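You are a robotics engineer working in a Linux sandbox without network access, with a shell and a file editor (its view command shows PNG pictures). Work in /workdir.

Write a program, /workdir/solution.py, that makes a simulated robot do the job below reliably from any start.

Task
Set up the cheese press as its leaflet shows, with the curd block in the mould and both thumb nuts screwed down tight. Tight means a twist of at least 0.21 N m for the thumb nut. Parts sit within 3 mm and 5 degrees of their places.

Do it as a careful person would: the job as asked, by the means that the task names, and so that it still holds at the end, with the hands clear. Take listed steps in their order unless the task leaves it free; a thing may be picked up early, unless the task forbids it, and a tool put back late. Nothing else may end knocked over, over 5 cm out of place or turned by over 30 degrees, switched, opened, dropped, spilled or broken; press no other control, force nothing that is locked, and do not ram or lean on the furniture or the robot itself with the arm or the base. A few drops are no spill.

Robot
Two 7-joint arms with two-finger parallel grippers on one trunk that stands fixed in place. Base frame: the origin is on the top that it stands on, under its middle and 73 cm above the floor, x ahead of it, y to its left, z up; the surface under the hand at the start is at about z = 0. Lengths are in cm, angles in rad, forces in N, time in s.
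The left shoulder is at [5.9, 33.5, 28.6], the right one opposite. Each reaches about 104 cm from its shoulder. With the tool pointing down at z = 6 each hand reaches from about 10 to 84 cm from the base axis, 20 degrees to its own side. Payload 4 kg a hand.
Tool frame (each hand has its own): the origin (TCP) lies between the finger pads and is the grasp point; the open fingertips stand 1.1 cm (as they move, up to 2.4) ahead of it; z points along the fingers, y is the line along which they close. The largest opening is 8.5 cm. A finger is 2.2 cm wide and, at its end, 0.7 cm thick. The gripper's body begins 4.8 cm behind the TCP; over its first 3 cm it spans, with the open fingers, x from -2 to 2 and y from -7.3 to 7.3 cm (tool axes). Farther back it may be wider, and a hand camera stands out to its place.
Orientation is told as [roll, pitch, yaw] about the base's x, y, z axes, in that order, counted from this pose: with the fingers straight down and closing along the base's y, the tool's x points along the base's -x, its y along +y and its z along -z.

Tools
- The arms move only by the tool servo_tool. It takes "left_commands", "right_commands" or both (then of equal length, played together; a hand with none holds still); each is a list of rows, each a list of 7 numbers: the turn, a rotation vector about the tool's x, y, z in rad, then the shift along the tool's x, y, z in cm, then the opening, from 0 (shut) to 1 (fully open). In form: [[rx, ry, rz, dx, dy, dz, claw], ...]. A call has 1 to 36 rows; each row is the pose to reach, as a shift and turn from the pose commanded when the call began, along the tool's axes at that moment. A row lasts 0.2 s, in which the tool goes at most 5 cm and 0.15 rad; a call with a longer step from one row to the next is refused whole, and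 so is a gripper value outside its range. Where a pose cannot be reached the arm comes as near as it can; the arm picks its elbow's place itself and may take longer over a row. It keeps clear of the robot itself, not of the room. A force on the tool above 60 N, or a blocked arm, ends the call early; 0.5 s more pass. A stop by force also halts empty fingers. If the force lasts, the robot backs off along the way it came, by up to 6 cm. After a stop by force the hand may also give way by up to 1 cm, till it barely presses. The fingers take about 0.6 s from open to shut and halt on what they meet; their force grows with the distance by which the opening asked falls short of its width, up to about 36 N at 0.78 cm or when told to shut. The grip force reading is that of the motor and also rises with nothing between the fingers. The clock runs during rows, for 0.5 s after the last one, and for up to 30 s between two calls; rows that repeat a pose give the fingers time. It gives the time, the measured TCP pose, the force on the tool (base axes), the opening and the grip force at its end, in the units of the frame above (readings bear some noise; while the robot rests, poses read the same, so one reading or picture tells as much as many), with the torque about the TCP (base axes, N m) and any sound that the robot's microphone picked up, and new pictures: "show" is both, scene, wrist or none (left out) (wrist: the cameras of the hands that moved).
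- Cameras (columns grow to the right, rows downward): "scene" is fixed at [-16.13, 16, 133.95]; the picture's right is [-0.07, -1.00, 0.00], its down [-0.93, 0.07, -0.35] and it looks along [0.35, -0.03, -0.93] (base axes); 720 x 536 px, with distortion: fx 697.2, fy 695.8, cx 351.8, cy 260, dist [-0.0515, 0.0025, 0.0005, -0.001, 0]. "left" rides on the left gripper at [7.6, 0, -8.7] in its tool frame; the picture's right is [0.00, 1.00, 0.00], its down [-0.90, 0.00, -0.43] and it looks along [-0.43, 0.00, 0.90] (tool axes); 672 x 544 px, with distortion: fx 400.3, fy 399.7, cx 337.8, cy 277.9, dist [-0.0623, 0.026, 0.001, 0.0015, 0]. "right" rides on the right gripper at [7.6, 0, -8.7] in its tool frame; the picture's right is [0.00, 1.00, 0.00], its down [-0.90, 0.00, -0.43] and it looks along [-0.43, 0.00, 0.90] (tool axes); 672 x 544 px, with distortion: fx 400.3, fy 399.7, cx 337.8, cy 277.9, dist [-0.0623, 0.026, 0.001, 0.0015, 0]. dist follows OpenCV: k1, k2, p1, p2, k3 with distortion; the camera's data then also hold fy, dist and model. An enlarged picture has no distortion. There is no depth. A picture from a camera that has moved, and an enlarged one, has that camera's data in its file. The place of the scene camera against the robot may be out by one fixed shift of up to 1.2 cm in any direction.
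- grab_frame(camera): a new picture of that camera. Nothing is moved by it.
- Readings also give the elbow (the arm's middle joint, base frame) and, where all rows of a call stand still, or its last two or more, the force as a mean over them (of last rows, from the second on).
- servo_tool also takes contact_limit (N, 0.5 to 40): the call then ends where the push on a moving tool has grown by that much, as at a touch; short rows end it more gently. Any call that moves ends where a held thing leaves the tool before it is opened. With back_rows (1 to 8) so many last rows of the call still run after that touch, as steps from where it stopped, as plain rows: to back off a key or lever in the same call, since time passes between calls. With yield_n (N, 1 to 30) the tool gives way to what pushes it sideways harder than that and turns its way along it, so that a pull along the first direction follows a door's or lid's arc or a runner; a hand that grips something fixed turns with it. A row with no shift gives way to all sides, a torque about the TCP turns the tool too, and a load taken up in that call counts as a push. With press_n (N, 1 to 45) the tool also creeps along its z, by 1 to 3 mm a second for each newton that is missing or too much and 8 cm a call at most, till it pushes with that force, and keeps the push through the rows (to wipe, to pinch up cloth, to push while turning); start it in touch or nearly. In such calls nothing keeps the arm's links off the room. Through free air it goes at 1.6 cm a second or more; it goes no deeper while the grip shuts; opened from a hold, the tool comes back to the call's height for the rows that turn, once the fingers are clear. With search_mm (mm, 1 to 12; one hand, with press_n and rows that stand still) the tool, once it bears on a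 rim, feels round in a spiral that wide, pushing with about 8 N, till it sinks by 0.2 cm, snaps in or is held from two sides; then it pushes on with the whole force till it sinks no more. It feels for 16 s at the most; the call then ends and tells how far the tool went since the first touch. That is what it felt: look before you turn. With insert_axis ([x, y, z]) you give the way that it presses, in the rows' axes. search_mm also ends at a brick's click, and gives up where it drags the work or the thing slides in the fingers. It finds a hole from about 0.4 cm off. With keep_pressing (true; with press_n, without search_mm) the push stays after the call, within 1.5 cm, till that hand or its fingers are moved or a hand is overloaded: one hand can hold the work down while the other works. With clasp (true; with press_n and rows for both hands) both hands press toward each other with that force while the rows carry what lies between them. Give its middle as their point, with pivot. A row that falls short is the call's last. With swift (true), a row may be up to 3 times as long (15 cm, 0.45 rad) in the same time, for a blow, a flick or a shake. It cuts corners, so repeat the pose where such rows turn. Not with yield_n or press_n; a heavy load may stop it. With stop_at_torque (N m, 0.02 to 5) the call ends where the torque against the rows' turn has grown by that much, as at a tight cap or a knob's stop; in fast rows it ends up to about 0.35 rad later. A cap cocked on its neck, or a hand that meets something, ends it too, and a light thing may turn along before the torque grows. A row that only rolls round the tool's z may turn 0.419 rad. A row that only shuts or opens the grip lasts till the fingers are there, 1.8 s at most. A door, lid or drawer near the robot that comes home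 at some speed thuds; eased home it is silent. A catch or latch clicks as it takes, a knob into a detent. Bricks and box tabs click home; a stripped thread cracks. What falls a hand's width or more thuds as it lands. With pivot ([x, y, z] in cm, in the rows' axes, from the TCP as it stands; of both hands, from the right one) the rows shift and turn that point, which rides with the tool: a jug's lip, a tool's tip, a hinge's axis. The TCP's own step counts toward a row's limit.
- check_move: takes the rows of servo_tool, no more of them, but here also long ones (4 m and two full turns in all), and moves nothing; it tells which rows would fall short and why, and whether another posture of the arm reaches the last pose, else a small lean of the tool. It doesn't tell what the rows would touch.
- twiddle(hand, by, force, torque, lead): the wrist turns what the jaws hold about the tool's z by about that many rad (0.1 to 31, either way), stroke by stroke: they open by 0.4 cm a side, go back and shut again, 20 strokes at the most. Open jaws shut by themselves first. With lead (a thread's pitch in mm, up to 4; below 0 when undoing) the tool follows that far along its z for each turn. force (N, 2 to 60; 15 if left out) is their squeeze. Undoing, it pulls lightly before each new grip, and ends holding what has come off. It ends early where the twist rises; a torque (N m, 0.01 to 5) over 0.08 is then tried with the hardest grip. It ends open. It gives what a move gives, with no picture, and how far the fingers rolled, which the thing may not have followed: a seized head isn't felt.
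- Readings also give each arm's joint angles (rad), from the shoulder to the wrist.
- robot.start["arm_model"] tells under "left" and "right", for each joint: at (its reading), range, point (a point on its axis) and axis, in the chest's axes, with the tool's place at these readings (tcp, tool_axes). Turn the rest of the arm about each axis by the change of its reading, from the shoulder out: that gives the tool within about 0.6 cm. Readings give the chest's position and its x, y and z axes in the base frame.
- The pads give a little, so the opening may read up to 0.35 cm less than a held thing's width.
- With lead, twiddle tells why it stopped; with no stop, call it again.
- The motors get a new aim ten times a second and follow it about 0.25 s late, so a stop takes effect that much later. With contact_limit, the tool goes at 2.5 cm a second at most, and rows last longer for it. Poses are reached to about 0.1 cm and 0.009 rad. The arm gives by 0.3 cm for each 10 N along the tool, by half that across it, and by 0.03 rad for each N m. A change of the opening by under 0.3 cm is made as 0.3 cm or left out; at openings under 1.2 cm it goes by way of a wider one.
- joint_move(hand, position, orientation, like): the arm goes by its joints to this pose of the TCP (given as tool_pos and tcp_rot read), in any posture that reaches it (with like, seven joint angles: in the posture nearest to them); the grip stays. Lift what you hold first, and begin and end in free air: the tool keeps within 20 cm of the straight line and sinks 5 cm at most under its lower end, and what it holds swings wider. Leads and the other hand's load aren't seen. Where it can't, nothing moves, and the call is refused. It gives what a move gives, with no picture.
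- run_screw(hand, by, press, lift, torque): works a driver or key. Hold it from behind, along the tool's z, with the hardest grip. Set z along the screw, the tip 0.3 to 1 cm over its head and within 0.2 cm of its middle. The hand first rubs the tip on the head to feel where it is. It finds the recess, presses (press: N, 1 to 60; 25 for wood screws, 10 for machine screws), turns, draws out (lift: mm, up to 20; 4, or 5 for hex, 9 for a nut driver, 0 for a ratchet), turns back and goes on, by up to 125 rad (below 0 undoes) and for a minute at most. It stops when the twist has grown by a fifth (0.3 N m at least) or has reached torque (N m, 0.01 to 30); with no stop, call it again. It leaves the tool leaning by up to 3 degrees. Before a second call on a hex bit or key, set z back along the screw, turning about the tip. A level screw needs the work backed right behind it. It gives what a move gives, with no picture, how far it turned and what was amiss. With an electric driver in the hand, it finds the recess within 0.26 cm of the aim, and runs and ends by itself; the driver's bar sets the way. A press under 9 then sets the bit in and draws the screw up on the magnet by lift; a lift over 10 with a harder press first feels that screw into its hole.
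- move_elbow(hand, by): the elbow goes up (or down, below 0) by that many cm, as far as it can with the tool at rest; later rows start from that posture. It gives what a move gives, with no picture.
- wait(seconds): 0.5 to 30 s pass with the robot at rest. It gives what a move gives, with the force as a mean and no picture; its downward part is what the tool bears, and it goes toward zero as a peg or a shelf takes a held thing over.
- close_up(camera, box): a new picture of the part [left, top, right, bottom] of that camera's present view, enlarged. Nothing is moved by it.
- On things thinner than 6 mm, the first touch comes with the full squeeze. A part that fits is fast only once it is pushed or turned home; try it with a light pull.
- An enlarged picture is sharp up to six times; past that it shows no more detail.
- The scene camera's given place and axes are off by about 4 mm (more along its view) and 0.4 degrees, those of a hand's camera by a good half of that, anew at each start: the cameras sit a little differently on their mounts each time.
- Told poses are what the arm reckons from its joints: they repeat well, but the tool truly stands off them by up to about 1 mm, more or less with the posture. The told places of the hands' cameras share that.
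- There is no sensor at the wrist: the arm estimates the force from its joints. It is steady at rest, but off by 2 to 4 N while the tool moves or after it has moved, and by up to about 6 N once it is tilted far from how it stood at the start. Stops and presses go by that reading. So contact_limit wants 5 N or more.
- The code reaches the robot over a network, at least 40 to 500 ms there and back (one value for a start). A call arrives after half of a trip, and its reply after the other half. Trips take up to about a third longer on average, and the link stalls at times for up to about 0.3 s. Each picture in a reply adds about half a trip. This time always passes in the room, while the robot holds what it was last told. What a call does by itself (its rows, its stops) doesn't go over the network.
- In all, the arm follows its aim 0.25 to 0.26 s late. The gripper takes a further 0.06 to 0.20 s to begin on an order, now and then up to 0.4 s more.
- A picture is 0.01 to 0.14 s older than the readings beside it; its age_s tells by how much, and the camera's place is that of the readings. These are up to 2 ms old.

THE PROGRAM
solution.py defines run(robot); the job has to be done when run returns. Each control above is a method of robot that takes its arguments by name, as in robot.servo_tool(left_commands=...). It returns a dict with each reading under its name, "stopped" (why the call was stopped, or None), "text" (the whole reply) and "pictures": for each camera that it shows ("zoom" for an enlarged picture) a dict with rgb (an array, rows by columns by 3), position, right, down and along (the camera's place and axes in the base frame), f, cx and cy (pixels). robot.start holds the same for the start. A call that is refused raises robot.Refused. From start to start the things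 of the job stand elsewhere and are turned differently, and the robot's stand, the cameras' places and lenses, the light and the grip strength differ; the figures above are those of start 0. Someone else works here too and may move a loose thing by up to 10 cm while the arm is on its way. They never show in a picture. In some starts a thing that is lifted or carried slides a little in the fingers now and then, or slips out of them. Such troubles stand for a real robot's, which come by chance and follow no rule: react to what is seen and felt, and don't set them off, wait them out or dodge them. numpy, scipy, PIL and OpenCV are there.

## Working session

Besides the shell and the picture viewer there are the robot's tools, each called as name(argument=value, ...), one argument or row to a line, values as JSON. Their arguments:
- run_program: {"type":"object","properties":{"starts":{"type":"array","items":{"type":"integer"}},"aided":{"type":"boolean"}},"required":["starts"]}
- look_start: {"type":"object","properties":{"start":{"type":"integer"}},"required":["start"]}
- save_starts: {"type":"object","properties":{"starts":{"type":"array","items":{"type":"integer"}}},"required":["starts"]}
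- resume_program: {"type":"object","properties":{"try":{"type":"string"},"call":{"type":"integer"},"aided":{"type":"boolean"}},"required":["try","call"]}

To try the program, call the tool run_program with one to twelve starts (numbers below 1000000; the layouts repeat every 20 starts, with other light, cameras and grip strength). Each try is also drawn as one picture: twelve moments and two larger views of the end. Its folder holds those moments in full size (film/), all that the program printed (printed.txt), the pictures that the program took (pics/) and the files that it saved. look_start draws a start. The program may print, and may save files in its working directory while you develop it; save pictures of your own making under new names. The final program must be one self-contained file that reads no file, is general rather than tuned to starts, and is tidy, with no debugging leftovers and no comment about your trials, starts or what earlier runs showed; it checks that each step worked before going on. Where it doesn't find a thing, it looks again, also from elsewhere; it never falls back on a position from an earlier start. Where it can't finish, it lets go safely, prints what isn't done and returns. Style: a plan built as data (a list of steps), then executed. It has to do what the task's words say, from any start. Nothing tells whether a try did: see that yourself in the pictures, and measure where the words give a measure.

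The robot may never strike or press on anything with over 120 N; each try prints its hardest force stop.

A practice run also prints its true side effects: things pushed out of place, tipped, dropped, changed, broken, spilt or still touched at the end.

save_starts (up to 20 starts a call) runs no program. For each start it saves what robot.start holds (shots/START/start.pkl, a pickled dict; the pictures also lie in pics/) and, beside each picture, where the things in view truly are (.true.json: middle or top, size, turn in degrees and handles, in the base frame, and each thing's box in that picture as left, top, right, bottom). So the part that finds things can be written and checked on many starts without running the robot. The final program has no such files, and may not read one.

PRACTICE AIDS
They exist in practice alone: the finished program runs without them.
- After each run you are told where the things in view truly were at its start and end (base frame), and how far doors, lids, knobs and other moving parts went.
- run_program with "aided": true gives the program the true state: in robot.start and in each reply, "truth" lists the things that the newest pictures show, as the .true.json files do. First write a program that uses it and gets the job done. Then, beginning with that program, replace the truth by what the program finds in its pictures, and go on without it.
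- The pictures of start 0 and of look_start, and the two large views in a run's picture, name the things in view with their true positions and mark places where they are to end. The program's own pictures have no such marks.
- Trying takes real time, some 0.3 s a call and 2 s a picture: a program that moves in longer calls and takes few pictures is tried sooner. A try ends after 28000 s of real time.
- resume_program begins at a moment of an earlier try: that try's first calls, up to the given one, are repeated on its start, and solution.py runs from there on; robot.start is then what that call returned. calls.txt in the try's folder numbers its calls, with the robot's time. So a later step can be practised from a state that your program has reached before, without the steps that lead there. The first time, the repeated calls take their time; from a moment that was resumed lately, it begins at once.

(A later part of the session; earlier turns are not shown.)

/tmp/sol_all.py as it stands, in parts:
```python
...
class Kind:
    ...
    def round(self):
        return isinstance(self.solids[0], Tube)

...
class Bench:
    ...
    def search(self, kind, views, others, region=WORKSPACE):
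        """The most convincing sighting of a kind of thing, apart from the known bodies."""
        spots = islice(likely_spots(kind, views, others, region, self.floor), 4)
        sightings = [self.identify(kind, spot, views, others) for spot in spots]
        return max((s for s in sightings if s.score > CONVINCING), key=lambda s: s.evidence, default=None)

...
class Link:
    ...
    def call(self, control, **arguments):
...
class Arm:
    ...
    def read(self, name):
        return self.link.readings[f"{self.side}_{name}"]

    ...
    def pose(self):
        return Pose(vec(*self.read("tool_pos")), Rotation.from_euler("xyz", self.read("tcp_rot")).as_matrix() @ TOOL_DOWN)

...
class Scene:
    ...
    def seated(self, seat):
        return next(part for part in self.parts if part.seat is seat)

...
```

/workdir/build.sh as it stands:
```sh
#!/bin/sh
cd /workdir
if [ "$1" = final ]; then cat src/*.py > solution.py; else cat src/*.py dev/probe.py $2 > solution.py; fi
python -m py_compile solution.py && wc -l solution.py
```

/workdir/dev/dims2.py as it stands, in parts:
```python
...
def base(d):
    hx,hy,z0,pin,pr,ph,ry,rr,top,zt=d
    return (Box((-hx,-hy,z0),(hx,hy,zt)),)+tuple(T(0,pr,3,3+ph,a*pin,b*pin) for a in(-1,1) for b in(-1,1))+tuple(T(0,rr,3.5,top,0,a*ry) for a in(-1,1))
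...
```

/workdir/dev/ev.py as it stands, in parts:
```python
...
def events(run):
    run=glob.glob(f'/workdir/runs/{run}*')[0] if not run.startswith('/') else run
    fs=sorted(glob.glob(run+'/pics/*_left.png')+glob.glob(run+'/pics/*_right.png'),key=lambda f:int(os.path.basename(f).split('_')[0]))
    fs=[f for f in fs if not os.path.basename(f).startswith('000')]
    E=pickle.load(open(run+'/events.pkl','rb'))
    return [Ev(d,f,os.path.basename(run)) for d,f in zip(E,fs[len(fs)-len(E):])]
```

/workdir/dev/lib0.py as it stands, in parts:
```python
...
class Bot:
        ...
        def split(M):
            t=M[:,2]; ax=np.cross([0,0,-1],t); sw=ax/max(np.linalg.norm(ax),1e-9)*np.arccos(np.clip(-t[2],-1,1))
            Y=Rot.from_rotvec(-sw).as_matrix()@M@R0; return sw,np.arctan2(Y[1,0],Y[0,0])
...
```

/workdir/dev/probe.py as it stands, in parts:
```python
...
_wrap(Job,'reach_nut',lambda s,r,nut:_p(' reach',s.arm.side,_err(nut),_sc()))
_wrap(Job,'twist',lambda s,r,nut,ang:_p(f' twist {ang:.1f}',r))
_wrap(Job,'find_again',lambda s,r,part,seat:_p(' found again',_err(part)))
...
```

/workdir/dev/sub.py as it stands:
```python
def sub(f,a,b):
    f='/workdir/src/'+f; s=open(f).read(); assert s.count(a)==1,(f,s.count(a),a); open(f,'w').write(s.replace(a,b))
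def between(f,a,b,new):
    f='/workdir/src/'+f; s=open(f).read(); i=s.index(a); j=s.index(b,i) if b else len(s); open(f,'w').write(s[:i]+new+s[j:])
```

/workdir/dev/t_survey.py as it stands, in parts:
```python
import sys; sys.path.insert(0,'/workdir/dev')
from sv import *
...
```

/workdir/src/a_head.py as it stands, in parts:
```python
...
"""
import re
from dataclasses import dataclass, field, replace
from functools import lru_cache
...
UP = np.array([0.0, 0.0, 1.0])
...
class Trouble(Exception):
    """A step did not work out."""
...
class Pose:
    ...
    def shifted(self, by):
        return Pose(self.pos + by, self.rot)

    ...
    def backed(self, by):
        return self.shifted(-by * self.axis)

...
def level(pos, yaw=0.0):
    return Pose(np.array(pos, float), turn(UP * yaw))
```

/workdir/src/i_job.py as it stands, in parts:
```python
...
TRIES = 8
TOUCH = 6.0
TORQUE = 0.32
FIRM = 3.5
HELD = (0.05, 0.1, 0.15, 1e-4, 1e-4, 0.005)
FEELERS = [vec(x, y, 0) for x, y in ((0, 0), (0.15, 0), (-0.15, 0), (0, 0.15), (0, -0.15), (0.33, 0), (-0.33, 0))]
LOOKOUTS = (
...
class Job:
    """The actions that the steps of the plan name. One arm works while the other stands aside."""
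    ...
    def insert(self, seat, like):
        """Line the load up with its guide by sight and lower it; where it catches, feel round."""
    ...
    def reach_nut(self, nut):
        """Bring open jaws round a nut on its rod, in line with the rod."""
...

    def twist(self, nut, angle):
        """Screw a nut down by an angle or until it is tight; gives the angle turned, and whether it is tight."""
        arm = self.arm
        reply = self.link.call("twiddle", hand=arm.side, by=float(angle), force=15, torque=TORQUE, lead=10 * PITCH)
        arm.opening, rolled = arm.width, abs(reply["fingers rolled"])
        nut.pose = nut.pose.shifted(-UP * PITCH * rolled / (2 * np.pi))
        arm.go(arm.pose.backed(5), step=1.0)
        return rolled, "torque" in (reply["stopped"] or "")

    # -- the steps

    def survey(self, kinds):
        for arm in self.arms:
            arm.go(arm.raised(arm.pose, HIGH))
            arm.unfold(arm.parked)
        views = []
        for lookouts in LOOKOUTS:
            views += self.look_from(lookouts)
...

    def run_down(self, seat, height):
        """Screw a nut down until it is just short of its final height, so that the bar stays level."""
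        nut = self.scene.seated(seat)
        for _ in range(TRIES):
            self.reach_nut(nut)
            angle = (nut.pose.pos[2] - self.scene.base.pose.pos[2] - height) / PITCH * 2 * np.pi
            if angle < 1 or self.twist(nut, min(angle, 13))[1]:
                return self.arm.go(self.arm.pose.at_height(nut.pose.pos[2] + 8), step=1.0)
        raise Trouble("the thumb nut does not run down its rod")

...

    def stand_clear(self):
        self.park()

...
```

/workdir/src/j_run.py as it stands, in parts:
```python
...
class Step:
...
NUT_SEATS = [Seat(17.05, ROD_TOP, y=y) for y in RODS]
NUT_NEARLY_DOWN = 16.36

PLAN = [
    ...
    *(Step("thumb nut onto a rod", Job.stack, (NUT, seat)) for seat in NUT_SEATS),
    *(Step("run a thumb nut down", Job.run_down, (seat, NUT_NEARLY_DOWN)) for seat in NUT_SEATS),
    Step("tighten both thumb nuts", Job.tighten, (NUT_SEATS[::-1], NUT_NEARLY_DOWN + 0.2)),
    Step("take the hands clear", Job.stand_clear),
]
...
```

```bash
cd /workdir && cat > dev/t_nuts.py <<'EOF'
import sys,glob,pickle
for d in sorted(glob.glob(f'/workdir/runs/{sys.argv[1]}_start*')):
    try: E=pickle.load(open(d+'/events.pkl','rb'))
    except Exception: continue
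    print(d)
    for e in [e for e in E if e['by']=='reach_nut'][int(sys.argv[2]) if len(sys.argv)>2 else 0:][:16]:
        T=sorted([t for t in e['truth'] if t['name']=='thumb nut'],key=lambda t:t['centre'][1])
        B=[t for t in e['truth'] if t['name']=='cross bar']
        print('  ',e['call'],round(e['tool'][0][1],1),[(t['yaw'],t['centre'][2]) for t in T],[(b['centre'][2],b['tilt']) for b in B])
EOF
python dev/t_nuts.py 029 5; python - <<'EOF'
import pickle
E=pickle.load(open('/workdir/runs/029_start10/events.pkl','rb'))
print([t for t in E[-1]['truth'] if t['name']=='thumb nut'][0])
EOF
```

```text
/workdir/runs/029_start10
   298 31.2 [(-136.0, 18.1), (67.0, 18.5)] [(15.3, 0)]
   310 31.2 [(-136.0, 18.1), (44.0, 18.2)] [(15.3, 0)]
   320 31.3 [(-136.0, 18.1), (-92.0, 18.1)] [(15.3, 0)]
   328 31.4 [(-136.0, 18.1), (-92.0, 18.1)] [(15.3, 0)]
   340 16.9 [(-136.0, 18.1), (-131.0, 17.9)] [(15.2, 1)]
   350 31.3 [(61.0, 18.0), (-131.0, 17.9)] [(15.2, 0)]
/workdir/runs/029_start2
   344 21.2 [(115.0, 18.1), (-175.0, 18.5)] [(15.3, 0)]
   355 21.2 [(115.0, 18.1), (157.0, 18.2)] [(15.3, 0)]
   366 21.3 [(115.0, 18.1), (21.0, 18.1)] [(15.3, 0)]
   373 21.2 [(115.0, 18.1), (21.0, 18.1)] [(15.3, 0)]
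   385 6.8 [(115.0, 18.1), (1.0, 17.9)] [(15.3, 1)]
   393 21.2 [(-60.0, 18.0), (1.0, 17.9)] [(15.2, 0)]
/workdir/runs/029_start4
   316 16.2 [(134.0, 18.1), (60.0, 18.5)] [(15.3, 0)]
   327 16.1 [(134.0, 18.1), (35.0, 18.2)] [(15.3, 0)]
   343 16.3 [(134.0, 18.1), (35.0, 18.2)] [(15.3, 0)]
   354 16.2 [(134.0, 18.1), (-101.0, 18.1)] [(15.3, 0)]
   363 16.2 [(134.0, 18.1), (-101.0, 18.1)] [(15.3, 0)]
   375 1.8 [(134.0, 18.1), (-134.0, 17.9)] [(15.2, 1)]
   387 16.2 [(-28.0, 18.0), (-132.0, 17.9)] [(15.2, 0)]
/workdir/runs/029_start6
   389 31.2 [(80.0, 18.1), (-131.0, 18.5)] [(15.3, 0)]
   401 31.2 [(80.0, 18.1), (-159.0, 18.2)] [(15.3, 0)]
   411 31.2 [(80.0, 18.1), (60.0, 18.1)] [(15.3, 0)]
   420 31.2 [(80.0, 18.1), (60.0, 18.1)] [(15.3, 0)]
   432 16.8 [(80.0, 18.1), (22.0, 17.9)] [(15.2, 1)]
   440 31.1 [(-90.0, 18.0), (22.0, 17.9)] [(15.2, 0)]
/workdir/runs/029_start8
   306 21.3 [(-151.0, 18.1), (36.0, 18.5)] [(15.3, 0)]
   318 21.2 [(-151.0, 18.1), (6.0, 18.2)] [(15.3, 0)]
   328 21.2 [(-151.0, 18.1), (-134.0, 18.1)] [(15.3, 0)]
   335 21.2 [(-151.0, 18.1), (-134.0, 18.1)] [(15.3, 0)]
   347 6.8 [(-151.0, 18.1), (-143.0, 17.9)] [(15.2, 1)]
   357 21.3 [(44.0, 18.0), (-143.0, 17.9)] [(15.2, 0)]
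   368 6.9 [(44.0, 18.0), (-146.0, 17.9)] [(15.2, 0)]
   379 21.3 [(44.0, 18.0), (-146.0, 17.9)] [(15.2, 0)]
   387 6.8 [(44.0, 18.0), (-148.0, 17.9)] [(15.2, 0)]
   398 21.3 [(44.0, 18.0), (-148.0, 17.9)] [(15.2, 0)]
   409 6.9 [(44.0, 18.0), (-150.0, 17.9)] [(15.2, 0)]
   417 21.3 [(44.0, 18.0), (-150.0, 17.9)] [(15.2, 0)]
   425 6.8 [(44.0, 18.0), (-152.0, 17.9)] [(15.2, 0)]
   436 21.4 [(44.0, 18.0), (-152.0, 17.9)] [(15.2, 0)]
   447 6.9 [(44.0, 18.0), (-154.0, 17.9)] [(15.2, 0)]
   458 21.2 [(44.0, 18.0), (-154.0, 17.9)] [(15.2, 0)]
/workdir/runs/029_start9
   363 31.2 [(80.0, 18.1), (-144.0, 18.5)] [(15.3, 0)]
   375 31.1 [(80.0, 18.1), (-167.0, 18.2)] [(15.3, 0)]
   385 31.2 [(80.0, 18.1), (56.0, 18.1)] [(15.3, 0)]
   392 31.3 [(80.0, 18.1), (56.0, 18.1)] [(15.3, 0)]
   404 16.9 [(80.0, 18.1), (18.0, 17.9)] [(15.2, 1)]
   412 31.2 [(-90.0, 18.0), (18.0, 17.9)] [(15.2, 0)]
{'name': 'thumb nut', 'centre': [40.5, 31.2, 17.9], 'size': [3.2, 3.2, 1.5], 'yaw': -131.0, 'tilt': 0, 'foot_top_z': [17.2, 18.7]}
```

```bash
cd /workdir && cat > solution.py <<'EOF'
import numpy as np
def run(robot):
    S='left'
    def nut():
        t=robot.grab_frame(camera=S).get('truth',[]); return [x['yaw'] for x in sorted([x for x in t if x['name']=='thumb nut'],key=lambda x:x['centre'][1])]
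    print(nut())
    for by,T in [(3.14,0.22)]*4+[(1.0,0.45),(3.14,0.22)]*5:
        r=robot.twiddle(hand=S,by=by,force=60,torque=T,lead=1.25)
        print(T,(r['stopped'] or '')[-30:],r['fingers rolled'],r['strokes'],nut(),r[S+'_joint angles'][6],r[S+'_tool_pos'],r['time'])
EOF
```

```text
(no output)
```

resume_program(
  try="runs/029_start8",
  call=338,
  aided=true,
)

```text
start 8: the program ran to its end; ended at 1253 s after 29 calls; force stops 0; side effects: none; picture: runs/036_start8/film.png
truly, at the start (base frame, cm): whey dish middle [44.5, 34.0, 1.9], turned -90.0 degrees; draining stand middle [22.8, 35.9, 2.2], turned -33.0 degrees; cheese mould middle [48.3, -6.8, 3.8], turned -146.0 degrees; curd block middle [43.4, -16.4, 3.0], turned 116.0 degrees; mould lid middle [37.3, -1.6, 2.4], turned -63.0 degrees; pressing block middle [34.3, -16.1, 3.0], turned -63.0 degrees; cross bar middle [25.5, 14.0, 3.0], turned -90.0 degrees; spacer collar middle [30.1, 10.5, 1.6], turned -130.0 degrees; spacer collar middle [29.5, -6.5, 1.6], turned -90.0 degrees; thumb nut middle [16.1, -5.0, 0.8], turned -2.0 degrees; thumb nut middle [26.9, -12.6, 1.8], turned 29.0 degrees; cheese press base middle [40.5, 14.0, 10.3], turned -90.0 degrees; cheese press leaflet middle [64.5, 14.0, 13.3], turned -90.0 degrees; blue work board middle [37.0, 14.0, 1.1], turned -90.0 degrees; lid middle [66.5, 56.0, 16.7], turned -90.0 degrees; teal t-shirt middle [38.8, -31.1, 3.2], its own corners (two of the hem, then the upper outer ends) [[30.9, -31.5, 0.1], [38.1, -30.7, 0.1], [43.7, -40.9, 0.1], [33.3, -23.4, 0.1]], the middle of its top edge [47.2, -33.3, 0.5], 20% lying open
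truly, at the end (base frame, cm): whey dish middle [40.6, 13.9, 4.9], turned -90.0 degrees; draining stand middle [40.6, 14.1, 5.6], turned -109.0 degrees; cheese mould middle [40.5, 14.0, 7.6], turned -146.0 degrees; mould lid middle [40.5, 14.1, 10.3], turned -33.0 degrees; pressing block middle [40.6, 14.1, 12.5], turned 177.0 degrees; cross bar middle [40.4, 14.1, 15.2], turned -90.0 degrees; spacer collar middle [40.5, 6.9, 16.7], turned -133.0 degrees; spacer collar middle [40.5, 21.2, 16.6], turned -33.0 degrees; thumb nut middle [40.5, 6.8, 18.1], turned -150.0 degrees; thumb nut middle [40.5, 21.2, 17.9], turned -169.0 degrees; cheese press base middle [40.5, 14.0, 10.3], turned -90.0 degrees; blue work board middle [37.0, 14.0, 1.1], turned -90.0 degrees; cheese press leaflet middle [64.5, 14.0, 13.3], turned -90.0 degrees; teal t-shirt middle [38.8, -31.1, 3.2], its own corners (two of the hem, then the upper outer ends) [[30.9, -31.5, 0.1], [38.1, -30.7, 0.1], [43.7, -40.9, 0.1], [33.3, -23.4, 0.1]], the middle of its top edge [47.2, -33.3, 0.5], 20% lying open; lid middle [66.5, -28.0, 16.7], turned -90.0 degrees; lid middle [66.5, 56.0, 16.7], turned -90.0 degrees
[-151.0, -134.0]
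0.22  3.142 2 [-151.0, 46.0] 2.353 [40.49, 21.25, 20.0] 1055.0
0.22  3.142 2 [-151.0, -119.0] 2.496 [40.57, 21.22, 19.98] 1078.1
0.22 t rose to the torque asked for 0.314 2 [-151.0, -147.0] 2.859 [40.55, 21.22, 19.96] 1092.6
0.22 t rose to the torque asked for 0.035 2 [-151.0, -156.0] 2.979 [40.54, 21.21, 19.95] 1113.3
0.45  0.995 1 [-151.0, -168.0] 3.058 [40.51, 21.2, 19.87] 1128.2
0.22 t rose to the torque asked for 0.0 2 [-150.0, -169.0] 1.429 [40.51, 21.25, 19.85] 1150.7
0.45  0.995 1 [-150.0, -169.0] 2.278 [40.54, 21.22, 19.9] 1158.4
0.22 t rose to the torque asked for 0.035 2 [-150.0, -169.0] 2.313 [40.58, 21.23, 19.86] 1171.6
0.45  0.995 1 [-150.0, -169.0] 3.058 [40.52, 21.17, 19.91] 1179.1
0.22 t rose to the torque asked for 0.035 2 [-150.0, -169.0] 1.438 [40.47, 21.22, 19.88] 1201.6
0.45  0.995 1 [-150.0, -169.0] 2.292 [40.55, 21.21, 19.87] 1209.3
0.22 t rose to the torque asked for 0.035 2 [-150.0, -169.0] 2.334 [40.51, 21.23, 19.86] 1222.7
0.45  0.995 1 [-150.0, -169.0] 3.061 [40.52, 21.22, 19.9] 1230.4
0.22 t rose to the torque asked for 0.017 2 [-150.0, -169.0] 1.449 [40.5, 21.21, 19.88] 1253.3
```

resume_program(
  try="runs/029_start10",
  call=331,
  aided=true,
)

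```text
start 10: the program ran to its end; ended at 1320 s after 29 calls; force stops 0; side effects: none; picture: runs/037_start10/film.png
truly, at the start (base frame, cm): whey dish middle [42.2, 44.1, 1.9], turned 101.0 degrees; draining stand middle [21.9, 44.9, 2.2], turned -100.0 degrees; cheese mould middle [47.1, 8.6, 3.8], turned -7.0 degrees; curd block middle [48.2, -2.4, 3.0], turned -66.0 degrees; mould lid middle [36.5, 8.5, 2.4], turned -90.0 degrees; pressing block middle [36.8, -5.1, 3.0], turned -90.0 degrees; cross bar middle [25.5, 24.0, 3.0], turned -90.0 degrees; spacer collar middle [12.0, 11.7, 0.6], turned -90.0 degrees; spacer collar middle [23.7, 2.8, 1.6], turned -21.0 degrees; thumb nut middle [16.9, 3.0, 0.8], turned 83.0 degrees; thumb nut middle [25.5, -6.9, 1.8], turned 31.0 degrees; lid middle [66.5, 66.0, 16.7], turned -90.0 degrees; teal t-shirt middle [38.8, -21.0, 3.2], its own corners (two of the hem, then the upper outer ends) [[30.9, -21.5, 0.1], [38.1, -20.7, 0.1], [43.7, -30.9, 0.1], [33.3, -13.4, 0.1]], the middle of its top edge [47.2, -23.3, 0.5], 20% lying open; cheese press base middle [40.5, 24.0, 10.3], turned -90.0 degrees; cheese press leaflet middle [64.5, 24.0, 13.3], turned -90.0 degrees; lid middle [66.5, -18.0, 16.7], turned -90.0 degrees
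truly, at the end (base frame, cm): whey dish middle [40.5, 24.0, 4.9], turned 85.0 degrees; draining stand middle [40.5, 24.0, 5.6], turned 171.0 degrees; cheese mould middle [40.6, 24.0, 7.6], turned -22.0 degrees; mould lid middle [40.6, 23.9, 10.3], turned -90.0 degrees; pressing block middle [40.6, 24.0, 12.5], turned -76.0 degrees; cross bar middle [40.4, 24.1, 15.2], turned -90.0 degrees; spacer collar middle [40.5, 31.3, 16.6], turned -98.0 degrees; spacer collar middle [40.5, 16.9, 16.7], turned 8.0 degrees; thumb nut middle [40.5, 31.3, 17.9], turned -134.0 degrees; thumb nut middle [40.5, 16.9, 18.1], turned -134.0 degrees; cheese press base middle [40.5, 24.1, 10.3], turned -90.0 degrees; blue work board middle [37.0, 24.0, 1.1], turned -90.0 degrees; cheese press leaflet middle [64.5, 24.0, 13.3], turned -90.0 degrees; teal t-shirt middle [38.8, -21.0, 3.2], its own corners (two of the hem, then the upper outer ends) [[30.9, -21.5, 0.1], [38.1, -20.7, 0.1], [43.7, -30.9, 0.1], [33.3, -13.4, 0.1]], the middle of its top edge [47.2, -23.3, 0.5], 20% lying open; lid middle [66.5, -33.0, 16.7], turned -90.0 degrees
[-136.0, -92.0]
0.22  3.142 2 [-136.0, 87.0] 2.323 [40.48, 31.25, 20.05] 1100.1
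0.22  3.142 2 [-136.0, -91.0] 2.449 [40.53, 31.2, 19.95] 1123.6
0.22 t rose to the torque asked for 0.035 2 [-135.0, -107.0] 2.642 [40.53, 31.22, 19.95] 1137.6
0.22 t rose to the torque asked for 0.035 2 [-135.0, -123.0] 2.836 [40.53, 31.21, 19.94] 1151.8
0.45 t rose to the torque asked for 0.559 3 [-135.0, -134.0] 2.279 [40.55, 31.22, 19.97] 1176.5
0.22 t rose to the torque asked for 0.0 2 [-134.0, -134.0] 2.272 [40.56, 31.23, 19.97] 1189.8
0.45 t rose to the torque asked for 0.017 2 [-134.0, -134.0] 2.306 [40.57, 31.25, 19.98] 1203.4
0.22 t rose to the torque asked for 0.017 2 [-134.0, -134.0] 2.313 [40.61, 31.26, 19.98] 1217.0
0.45 t rose to the torque asked for 0.384 2 [-134.0, -134.0] 2.698 [40.57, 31.23, 19.98] 1239.8
0.22 t rose to the torque asked for 0.0 2 [-134.0, -134.0] 1.108 [40.51, 31.25, 19.98] 1262.6
0.45 t rose to the torque asked for 0.506 2 [-134.0, -134.0] 1.527 [40.5, 31.26, 19.98] 1278.0
0.22 t rose to the torque asked for 0.0 2 [-134.0, -134.0] 1.524 [40.52, 31.3, 19.96] 1291.3
0.45 t rose to the torque asked for 0.506 2 [-134.0, -134.0] 1.937 [40.58, 31.33, 19.99] 1306.8
0.22 t rose to the torque asked for 0.0 2 [-134.0, -134.0] 1.932 [40.61, 31.35, 19.99] 1320.0
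```

```bash
cd /workdir && cat dev/sub.py && python - <<'EOF'
import sys; sys.path.insert(0,'/workdir/dev')
from sub import *
sub('i_job.py',"TORQUE = 0.32\n","TIGHT, NIP = 0.22, 0.45\n")
between('i_job.py',"    def twist(self","    # -- the steps",'''    def twist(self, nut, angle, torque, squeeze):
        """Screw a nut down by an angle or until the twist has risen to a torque; tells whether it has."""
        reply = self.link.call("twiddle", hand=self.arm.side, by=float(angle), force=squeeze, torque=torque, lead=10 * PITCH)
        self.arm.opening = self.arm.width
        nut.pose = nut.pose.shifted(-UP * PITCH * abs(reply["fingers rolled"]) / (2 * np.pi))
        return "torque" in (reply["stopped"] or "")

    def travel_left(self, nut):
        """The angle by which a nut has still to turn before it comes near the collar."""
        return (nut.pose.pos[2] - self.scene.base.pose.pos[2] - NUT_NEARLY_DOWN) / PITCH * 2 * np.pi

    def leave_nut(self):
        self.arm.go(self.arm.pose.backed(5), step=1.0)

''')
between('i_job.py',"    def run_down(self","    def stand_clear",'''    def run_down(self, seat):
        """Screw a nut down until it is just short of the collar, so that the bar stays level."""
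        nut = self.scene.seated(seat)
        for _ in range(TRIES):
            self.reach_nut(nut)
            down = self.travel_left(nut) < 1 or self.twist(nut, min(self.travel_left(nut), 13), TIGHT, squeeze=15)
            self.leave_nut()
            if down:
                return
        raise Trouble("the thumb nut does not run down its rod")

    def tighten(self, seat):
        """Turn a nut until it has felt tight twice running, and give it a last nip."""
        nut, felt = self.scene.seated(seat), 0
        self.reach_nut(nut)
        for _ in range(TRIES):
            felt = felt + 1 if self.twist(nut, np.pi, TIGHT, squeeze=60) else 0
            if felt == 2:
                if self.travel_left(nut) > 3 * np.pi:
                    raise Trouble("the thumb nut binds before it is down")
                self.twist(nut, 1.0, NIP, squeeze=60)
                return self.leave_nut()
        raise Trouble("the thumb nut does not come tight")

''')
sub('j_run.py',"NUT_NEARLY_DOWN = 16.36\n","")
sub('i_job.py',"FIRM = 3.5\n","FIRM = 3.5\nNUT_NEARLY_DOWN = 16.36\n")
between('j_run.py','    *(Step("run a thumb nut down"','    Step("take the hands clear"','''    *(Step("run a thumb nut down", Job.run_down, (seat,)) for seat in NUT_SEATS),
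    *(Step("tighten a thumb nut", Job.tighten, (seat,)) for seat in NUT_SEATS[::-1]),
    *(Step("make sure that a thumb nut is still tight", Job.tighten, (seat,)) for seat in NUT_SEATS[::-1]),
''')
sub('a_head.py',"import re\n","")
EOF
grep -n "re\.\(search\|match\|find\)" src/*.py; sed -i "s/_wrap(Job,'twist',lambda s,r,nut,ang:_p(f' twist {ang:.1f}',r))/_wrap(Job,'twist',lambda s,r,nut,ang,T:_p(f' twist {ang:.1f}',T,r,s.link.readings['fingers rolled']))/" dev/probe.py && grep -n "'twist'" dev/probe.py && ./build.sh && cat dev/rep.py
```

```text
def sub(f,a,b):
    f='/workdir/src/'+f; s=open(f).read(); assert s.count(a)==1,(f,s.count(a),a); open(f,'w').write(s.replace(a,b))
def between(f,a,b,new):
    f='/workdir/src/'+f; s=open(f).read(); i=s.index(a); j=s.index(b,i) if b else len(s); open(f,'w').write(s[:i]+new+s[j:])
68:_wrap(Job,'twist',lambda s,r,nut,ang,T:_p(f' twist {ang:.1f}',T,r,s.link.readings['fingers rolled']))
1658 solution.py
"""short report per run: troubles, retries, worst errors"""
import sys,glob,re,os
for run in sorted((r for a in sys.argv[1:] for r in glob.glob(f'/workdir/runs/{a}*')),key=lambda r:(r.split('/')[-1][:3],int(r.split('start')[-1]))):
    if not os.path.exists(run+'/log.txt'): continue
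    L=open(run+'/log.txt').read().split('\n'); out=[]; cur=''
    for l in L:
        n=l[1:].split(' ')[0]
        if 'CHOOSE' in l:
            cur=l.split('CHOOSE ')[1].split(' ')[0]
            if 'RELAY' in l: out.append(f'{n}:relay-{cur}')
        if 'TROUBLE' in l: out.append(f"{n}:!{cur}:"+re.sub(r' [\d.]+(\([\d.]+\))?/.*','',l.split('TROUBLE in ')[1]).replace('the ','').replace('stopped in row','')[:70])
        m=re.search(r'lower left ([-\d.]+)',l)
        if m and float(m[1])>0.3: out.append(f'{n}:blocked-{cur}({m[1]})')
        if 'take False' in l: out.append(f'{n}:replan-{cur}')
        if 'REACH' in l: out.append(f'{n}:REACH')
        if 'SOUND' in l: out.append(f'{n}:'+l.split('SOUND')[1][:50])
        if 'STOP' in l and 'asked' not in l and 'left the tool' not in l: out.append(f'{n}:'+l.split('STOP')[1][:80])
        if 'follow False' in l: out.append(f'{n}:lost-'+l.split('False ')[1].split(' at')[0])
    tw=[re.search(r'\(([\d.]+), (\w+)',l).groups() for l in L if ' twist ' in l and 'STOP' not in l and 'TROUBLE' not in l]
    print(os.path.basename(run),L[-2].split(']')[0][1:],'|',' '.join(out),'| tw',' '.join(f'{float(a):.1f}{"T"*(b=="True")}' for a,b in tw[-5:]))
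```

```bash
cd /workdir && python - <<'EOF'
s=open('dev/rep.py').read()
s=s.replace("""tw=[re.search(r'\\(([\\d.]+), (\\w+)',l).groups() for l in L""","""tw=[l.split()[-1:-3:-1] for l in L""").replace("for a,b in tw[-5:]","for a,b in tw[6:]")
open('dev/rep.py','w').write(s)
EOF
grep -n "tw=" dev/rep.py
```

```text
19:    tw=[l.split()[-1:-3:-1] for l in L if ' twist ' in l and 'STOP' not in l and 'TROUBLE' not in l]
```

run_program(
  starts=[12,13,14,17,48,41],
  aided=true,
)

```text
start 12: the program ran to its end; ended at 1470 s after 409 calls; force stops 0; side effects: none; picture: runs/038_start12/film.png
truly, at the start (base frame, cm): whey dish middle [44.5, 34.0, 1.9], turned -90.0 degrees; draining stand middle [28.6, 39.7, 2.2], turned 115.0 degrees; cheese mould middle [47.1, -3.0, 3.8], turned 89.0 degrees; curd block middle [44.0, -16.0, 3.0], turned -123.0 degrees; mould lid middle [38.9, -4.0, 2.4], turned -134.0 degrees; pressing block middle [35.1, -16.2, 3.0], turned -25.0 degrees; cross bar middle [25.5, 14.0, 3.0], turned -90.0 degrees; spacer collar middle [30.6, 7.1, 1.6], turned -48.0 degrees; spacer collar middle [31.4, -6.6, 1.6], turned -5.0 degrees; thumb nut middle [24.2, -6.0, 1.8], turned -90.0 degrees; thumb nut middle [16.9, -20.2, 0.8], turned -180.0 degrees; lid middle [66.5, -28.0, 16.7], turned -90.0 degrees; cheese press leaflet middle [64.5, 14.0, 13.3], turned -90.0 degrees; cheese press base middle [40.5, 14.0, 10.3], turned -90.0 degrees; teal t-shirt middle [38.8, -31.0, 3.2], its own corners (two of the hem, then the upper outer ends) [[30.9, -31.5, 0.1], [38.1, -30.7, 0.1], [43.7, -40.9, 0.1], [33.3, -23.4, 0.1]], the middle of its top edge [47.2, -33.3, 0.5], 20% lying open; blue work board middle [37.0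, 14.0, 1.1], turned -90.0 degrees
truly, at the end (base frame, cm): whey dish middle [40.5, 13.9, 4.8], turned -89.0 degrees; draining stand middle [40.4, 14.0, 5.5], turned -21.0 degrees; cheese mould middle [40.5, 14.0, 7.6], turned 89.0 degrees; mould lid middle [40.5, 13.9, 10.2], turned -158.0 degrees; pressing block middle [40.5, 13.9, 12.4], turned -144.0 degrees; cross bar middle [40.4, 13.9, 15.2], turned -90.0 degrees; spacer collar middle [40.4, 6.8, 16.7], turned -150.0 degrees; spacer collar middle [40.4, 21.3, 16.6], turned 43.0 degrees; thumb nut middle [40.4, 6.8, 18.0], turned -60.0 degrees; thumb nut middle [40.5, 21.2, 17.9], turned -155.0 degrees; teal t-shirt middle [38.8, -31.0, 3.2], its own corners (two of the hem, then the upper outer ends) [[30.9, -31.5, 0.1], [38.1, -30.7, 0.1], [43.7, -40.9, 0.1], [33.3, -23.4, 0.1]], the middle of its top edge [47.2, -33.3, 0.5], 20% lying open; red napkin middle [36.5, 64.8, 1.7], its own corners [[34.4, 75.2, 0.1], [27.1, 63.6, 0.5], [35.6, 50.4, 2.6], [46.7, 70.4, 0.1]], 35% lying open; lid middle [66.5, 56.0, 16.7], turned -90.0 degrees; lid middle [66.5, 71.0, 16.7], turned -90.0 degrees
lid onto the curd: the lid is not between the fingers
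The cheese press is set up and both thumb nuts are tight.

start 13: the program ran to its end; ended at 1384 s after 406 calls; force stops 0; side effects: none; picture: runs/038_start13/film.png
truly, at the start (base frame, cm): whey dish middle [44.9, 46.5, 1.9], turned 82.0 degrees; draining stand middle [30.1, 52.9, 2.2], turned 124.0 degrees; cheese mould middle [46.8, 9.1, 3.8], turned 156.0 degrees; curd block middle [46.9, -4.4, 3.0], turned -60.0 degrees; mould lid middle [38.1, 5.9, 2.4], turned -76.0 degrees; pressing block middle [33.3, -1.8, 3.0], turned -169.0 degrees; cross bar middle [25.5, 24.0, 3.0], turned -90.0 degrees; spacer collar middle [15.6, 15.0, 0.6], turned 58.0 degrees; spacer collar middle [29.5, 3.5, 1.6], turned -90.0 degrees; thumb nut middle [17.6, 3.9, 0.8], turned -113.0 degrees; thumb nut middle [27.4, -5.1, 1.8], turned -157.0 degrees; lid middle [66.5, 66.0, 16.7], turned -90.0 degrees; red napkin middle [36.5, 74.8, 1.7], its own corners [[34.4, 85.2, 0.1], [27.2, 73.5, 0.5], [35.6, 60.4, 2.6], [46.7, 80.4, 0.1]], 35% lying open; glass storage jar middle [66.5, 66.0, 8.2], turned -90.0 degrees; lid middle [66.5, 81.0, 16.7], turned -90.0 degrees; cheese press base middle [40.5, 24.0, 10.3], turned -90.0 degrees
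truly, at the end (base frame, cm): whey dish middle [40.5, 24.1, 4.8], turned 96.0 degrees; draining stand middle [40.5, 24.0, 5.5], turned 34.0 degrees; cheese mould middle [40.6, 24.1, 7.6], turned 147.0 degrees; mould lid middle [40.5, 24.1, 10.2], turned -77.0 degrees; pressing block middle [40.5, 24.1, 12.4], turned -169.0 degrees; cross bar middle [40.4, 24.0, 15.2], turned -90.0 degrees; spacer collar middle [40.5, 16.9, 16.7], turned 62.0 degrees; spacer collar middle [40.5, 31.3, 16.6], turned -38.0 degrees; thumb nut middle [40.5, 16.8, 18.0], turned -113.0 degrees; thumb nut middle [40.5, 31.2, 17.9], turned 35.0 degrees; teal t-shirt middle [38.8, -21.1, 3.2], its own corners (two of the hem, then the upper outer ends) [[30.9, -21.5, 0.1], [38.1, -20.7, 0.1], [43.7, -30.9, 0.1], [33.3, -13.4, 0.1]], the middle of its top edge [47.2, -23.3, 0.5], 20% lying open; red napkin middle [36.5, 74.8, 1.7], its own corners [[34.4, 85.2, 0.1], [27.2, 73.5, 0.5], [35.6, 60.4, 2.6], [46.7, 80.4, 0.1]], 35% lying open; lid middle [66.5, -33.0, 16.7], turned -90.0 degrees; lid middle [66.5, 66.0, 16.7], turned -90.0 degrees
mould into the stand: the left hand was stopped: stopped in row 1 (left hand): the held thing left the tool; the commanded pose is now the measured one
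The cheese press is set up and both thumb nuts are tight.

start 14: the program ran to its end; ended at 1412 s after 382 calls; force stops 0; side effects: none; picture: runs/038_start14/film.png
truly, at the start (base frame, cm): whey dish middle [36.8, 31.4, 1.9], turned -176.0 degrees; draining stand middle [19.7, 29.6, 2.2], turned 123.0 degrees; cheese mould middle [41.0, -9.5, 3.8], turned -102.0 degrees; curd block middle [39.0, -20.6, 3.0], turned -180.0 degrees; mould lid middle [28.1, -5.6, 2.4], turned 12.0 degrees; pressing block middle [31.0, -14.0, 3.0], turned 81.0 degrees; cross bar middle [20.5, 9.0, 3.0], turned -90.0 degrees; spacer collar middle [9.4, -3.2, 0.6], turned 33.0 degrees; spacer collar middle [13.0, -11.2, 0.6], turned 73.0 degrees; thumb nut middle [19.2, -11.0, 1.8], turned -90.0 degrees; thumb nut middle [16.2, -19.6, 1.8], turned 154.0 degrees; cheese press leaflet middle [59.5, 9.0, 13.3], turned -90.0 degrees; lid middle [61.5, -33.0, 16.7], turned -90.0 degrees; cheese press base middle [35.5, 9.0, 10.3], turned -90.0 degrees; blue work board middle [32.0, 9.0, 1.1], turned -90.0 degrees; teal t-shirt middle [33.8, -36.1, 3.2], its own corners (two of the hem, then the upper outer ends) [[25.9, -36.5, 0.1], [33.1, -35.7, 0.1], [38.7, -45.9, 0.1], [28.3, -28.4, 0.1]], the middle of its top edge [42.2, -38.3, 0.5], 20% lying open
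truly, at the end (base frame, cm): whey dish middle [35.5, 9.0, 4.8], turned 111.0 degrees; draining stand middle [35.5, 9.0, 5.5], turned -57.0 degrees; cheese mould middle [35.5, 9.0, 7.6], turned -82.0 degrees; mould lid middle [35.6, 9.0, 10.2], turned -18.0 degrees; pressing block middle [35.5, 8.9, 12.4], turned 110.0 degrees; cross bar middle [35.5, 9.0, 15.2], turned -91.0 degrees; spacer collar middle [35.4, 1.7, 16.7], turned 153.0 degrees; spacer collar middle [35.5, 16.2, 16.6], turned 37.0 degrees; thumb nut middle [35.5, 1.8, 18.0], turned -60.0 degrees; thumb nut middle [35.6, 16.2, 17.9], turned -156.0 degrees; teal t-shirt middle [33.8, -36.1, 3.2], its own corners (two of the hem, then the upper outer ends) [[25.9, -36.5, 0.1], [33.1, -35.7, 0.1], [38.7, -45.9, 0.1], [28.3, -28.4, 0.1]], the middle of its top edge [42.2, -38.3, 0.5], 20% lying open; red napkin middle [31.5, 59.8, 1.7], its own corners [[29.4, 70.2, 0.1], [22.2, 58.5, 0.5], [30.6, 45.4, 2.6], [41.7, 65.4, 0.1]], 35% lying open; lid middle [61.5, -33.0, 16.7], turned -90.0 degrees; lid middle [61.5, 51.0, 16.7], turned -90.0 degrees; lid middle [61.5, 66.0, 16.7], turned -90.0 degrees; glass storage jar middle [61.5, -33.0, 8.2], turned -90.0 degrees
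The cheese press is set up and both thumb nuts are tight.

start 17: the program ran to its end; ended at 1452 s after 431 calls; force stops 0; side effects: none; picture: runs/038_start17/film.png
truly, at the start (base frame, cm): whey dish middle [44.5, 44.0, 1.9], turned -90.0 degrees; draining stand middle [26.8, 45.8, 2.2], turned 132.0 degrees; cheese mould middle [48.0, 6.5, 3.8], turned 104.0 degrees; curd block middle [47.5, -3.7, 3.0], turned 25.0 degrees; mould lid middle [36.5, 8.5, 2.4], turned -90.0 degrees; pressing block middle [39.9, -4.2, 3.0], turned -146.0 degrees; cross bar middle [25.5, 24.0, 3.0], turned -90.0 degrees; spacer collar middle [30.3, 16.2, 1.6], turned 160.0 degrees; spacer collar middle [29.5, 3.5, 1.6], turned -90.0 degrees; thumb nut middle [24.2, 4.0, 1.8], turned -90.0 degrees; thumb nut middle [24.6, -6.9, 1.8], turned 56.0 degrees; cheese press base middle [40.5, 24.0, 10.3], turned -90.0 degrees; teal t-shirt middle [38.8, -21.1, 3.2], its own corners (two of the hem, then the upper outer ends) [[30.9, -21.5, 0.1], [38.1, -20.7, 0.1], [43.7, -30.9, 0.1], [33.3, -13.4, 0.1]], the middle of its top edge [47.2, -23.3, 0.5], 20% lying open; lid middle [66.5, -18.0, 16.7], turned -90.0 degrees; cheese press leaflet middle [64.5, 24.0, 13.3], turned -90.0 degrees; blue work board middle [37.0, 24.0, 1.1], turned -90.0 degrees
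truly, at the end (base frame, cm): whey dish middle [40.5, 24.0, 4.8], turned -74.0 degrees; draining stand middle [40.5, 24.0, 5.5], turned 43.0 degrees; cheese mould middle [40.5, 23.9, 7.6], turned 89.0 degrees; mould lid middle [40.5, 23.9, 10.2], turned -90.0 degrees; pressing block middle [40.4, 23.8, 12.4], turned -146.0 degrees; cross bar middle [40.5, 24.1, 15.2], turned -90.0 degrees; spacer collar middle [40.4, 16.8, 16.7], turned -113.0 degrees; spacer collar middle [40.5, 31.2, 16.6], turned -66.0 degrees; thumb nut middle [40.5, 16.8, 18.0], turned -45.0 degrees; thumb nut middle [40.5, 31.2, 17.9], turned -131.0 degrees; teal t-shirt middle [38.8, -21.1, 3.2], its own corners (two of the hem, then the upper outer ends) [[30.9, -21.5, 0.1], [38.1, -20.7, 0.1], [43.7, -30.9, 0.1], [33.3, -13.4, 0.1]], the middle of its top edge [47.2, -23.3, 0.5], 20% lying open; red napkin middle [36.5, 74.8, 1.7], its own corners [[34.4, 85.2, 0.1], [27.2, 73.5, 0.5], [35.6, 60.4, 2.6], [46.7, 80.4, 0.1]], 35% lying open; lid middle [66.5, -33.0, 16.7], turned -90.0 degrees; lid middle [66.5, 66.0, 16.7], turned -90.0 degrees
thumb nut onto a rod: the left hand was stopped: stopped in row 5 (left hand): the held thing left the tool; the commanded pose is now the measured one
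The cheese press is set up and both thumb nuts are tight.

start 48: the program ran to its end; ended at 1413 s after 413 calls; force stops 0; side effects: none; picture: runs/038_start48/film.png
truly, at the start (base frame, cm): whey dish middle [44.5, 34.0, 1.9], turned -90.0 degrees; draining stand middle [22.8, 35.9, 2.2], turned -33.0 degrees; cheese mould middle [48.3, -6.8, 3.8], turned -146.0 degrees; curd block middle [43.4, -16.4, 3.0], turned 116.0 degrees; mould lid middle [37.3, -1.6, 2.4], turned -63.0 degrees; pressing block middle [34.3, -16.1, 3.0], turned -62.0 degrees; cross bar middle [25.5, 14.0, 3.0], turned -90.0 degrees; spacer collar middle [30.1, 10.5, 1.6], turned -130.0 degrees; spacer collar middle [29.5, -6.5, 1.6], turned -90.0 degrees; thumb nut middle [16.1, -5.0, 0.8], turned -2.0 degrees; thumb nut middle [26.9, -12.6, 1.8], turned 30.0 degrees; lid middle [66.5, -28.0, 16.7], turned -90.0 degrees; cheese press base middle [40.5, 14.0, 10.3], turned -90.0 degrees; teal t-shirt middle [38.8, -31.0, 3.2], its own corners (two of the hem, then the upper outer ends) [[30.9, -31.5, 0.1], [38.1, -30.7, 0.1], [43.7, -40.9, 0.1], [33.3, -23.4, 0.1]], the middle of its top edge [47.2, -33.3, 0.5], 20% lying open; cheese press leaflet middle [64.5, 14.0, 13.3], turned -90.0 degrees; blue work board middle [37.0, 14.0, 1.1], turned -90.0 degrees
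truly, at the end (base frame, cm): whey dish middle [40.5, 14.1, 4.8], turned -90.0 degrees; draining stand middle [40.4, 14.0, 5.5], turned -168.0 degrees; cheese mould middle [40.5, 14.1, 7.6], turned -147.0 degrees; mould lid middle [40.5, 14.0, 10.2], turned -51.0 degrees; pressing block middle [40.4, 14.0, 12.4], turned 178.0 degrees; cross bar middle [40.4, 14.0, 15.2], turned -90.0 degrees; spacer collar middle [40.5, 6.9, 16.7], turned -134.0 degrees; spacer collar middle [40.4, 21.3, 16.6], turned -39.0 degrees; thumb nut middle [40.5, 21.2, 17.9], turned 167.0 degrees; thumb nut middle [40.5, 6.8, 18.0], turned 72.0 degrees; teal t-shirt middle [38.8, -31.0, 3.2], its own corners (two of the hem, then the upper outer ends) [[30.9, -31.5, 0.1], [38.1, -30.7, 0.1], [43.7, -40.9, 0.1], [33.3, -23.4, 0.1]], the middle of its top edge [47.2, -33.3, 0.5], 20% lying open; red napkin middle [36.5, 64.8, 1.7], its own corners [[34.4, 75.2, 0.1], [27.1, 63.6, 0.5], [35.6, 50.4, 2.6], [46.7, 70.4, 0.1]], 35% lying open; lid middle [66.5, 56.0, 16.7], turned -90.0 degrees; lid middle [66.5, 71.0, 16.7], turned -90.0 degrees
lid onto the curd: the lid is not between the fingers
The cheese press is set up and both thumb nuts are tight.

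start 41: the program ran to its end; ended at 1426 s after 377 calls; force stops 0; side effects: none; picture: runs/038_start41/film.png
truly, at the start (base frame, cm): whey dish middle [36.2, 45.7, 1.9], turned -80.0 degrees; draining stand middle [22.6, 44.5, 2.2], turned 66.0 degrees; cheese mould middle [47.9, 7.9, 3.8], turned -56.0 degrees; curd block middle [42.4, -2.8, 3.0], turned -170.0 degrees; mould lid middle [36.5, 8.5, 2.4], turned -90.0 degrees; pressing block middle [34.2, -5.6, 3.0], turned 6.0 degrees; cross bar middle [25.5, 24.0, 3.0], turned -90.0 degrees; spacer collar middle [30.2, 35.3, 1.6], turned -77.0 degrees; spacer collar middle [29.5, 3.5, 1.6], turned -90.0 degrees; thumb nut middle [20.9, 3.3, 1.8], turned -40.0 degrees; thumb nut middle [19.5, -7.3, 0.9], turned 107.0 degrees; lid middle [66.5, 66.0, 16.7], turned -90.0 degrees; teal t-shirt middle [38.8, -21.0, 3.2], its own corners (two of the hem, then the upper outer ends) [[30.9, -21.5, 0.1], [38.1, -20.7, 0.1], [43.7, -30.9, 0.1], [33.3, -13.4, 0.1]], the middle of its top edge [47.2, -23.3, 0.5], 20% lying open; lid middle [66.5, -18.0, 16.7], turned -90.0 degrees; cheese press base middle [40.5, 24.0, 10.3], turned -90.0 degrees; blue work board middle [37.0, 24.0, 1.1], turned -90.0 degrees
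truly, at the end (base frame, cm): whey dish middle [40.5, 23.9, 4.8], turned -95.0 degrees; draining stand middle [40.5, 24.0, 5.5], turned -24.0 degrees; cheese mould middle [40.5, 24.0, 7.6], turned -56.0 degrees; mould lid middle [40.6, 24.0, 10.2], turned -90.0 degrees; pressing block middle [40.5, 24.0, 12.4], turned 51.0 degrees; cross bar middle [40.4, 24.1, 15.2], turned -90.0 degrees; spacer collar middle [40.5, 16.8, 16.7], turned -150.0 degrees; spacer collar middle [40.4, 31.3, 16.6], turned -60.0 degrees; thumb nut middle [40.5, 31.2, 17.9], turned 154.0 degrees; thumb nut middle [40.5, 16.8, 18.0], turned 135.0 degrees; teal t-shirt middle [38.8, -21.0, 3.2], its own corners (two of the hem, then the upper outer ends) [[30.9, -21.5, 0.1], [38.1, -20.7, 0.1], [43.7, -30.9, 0.1], [33.3, -13.4, 0.1]], the middle of its top edge [47.2, -23.3, 0.5], 20% lying open; red napkin middle [36.5, 74.8, 1.7], its own corners [[34.4, 85.2, 0.1], [27.1, 73.6, 0.5], [35.6, 60.4, 2.6], [46.7, 80.4, 0.1]], 35% lying open; lid middle [66.5, 66.0, 16.7], turned -90.0 degrees
The cheese press is set up and both thumb nuts are tight.
```

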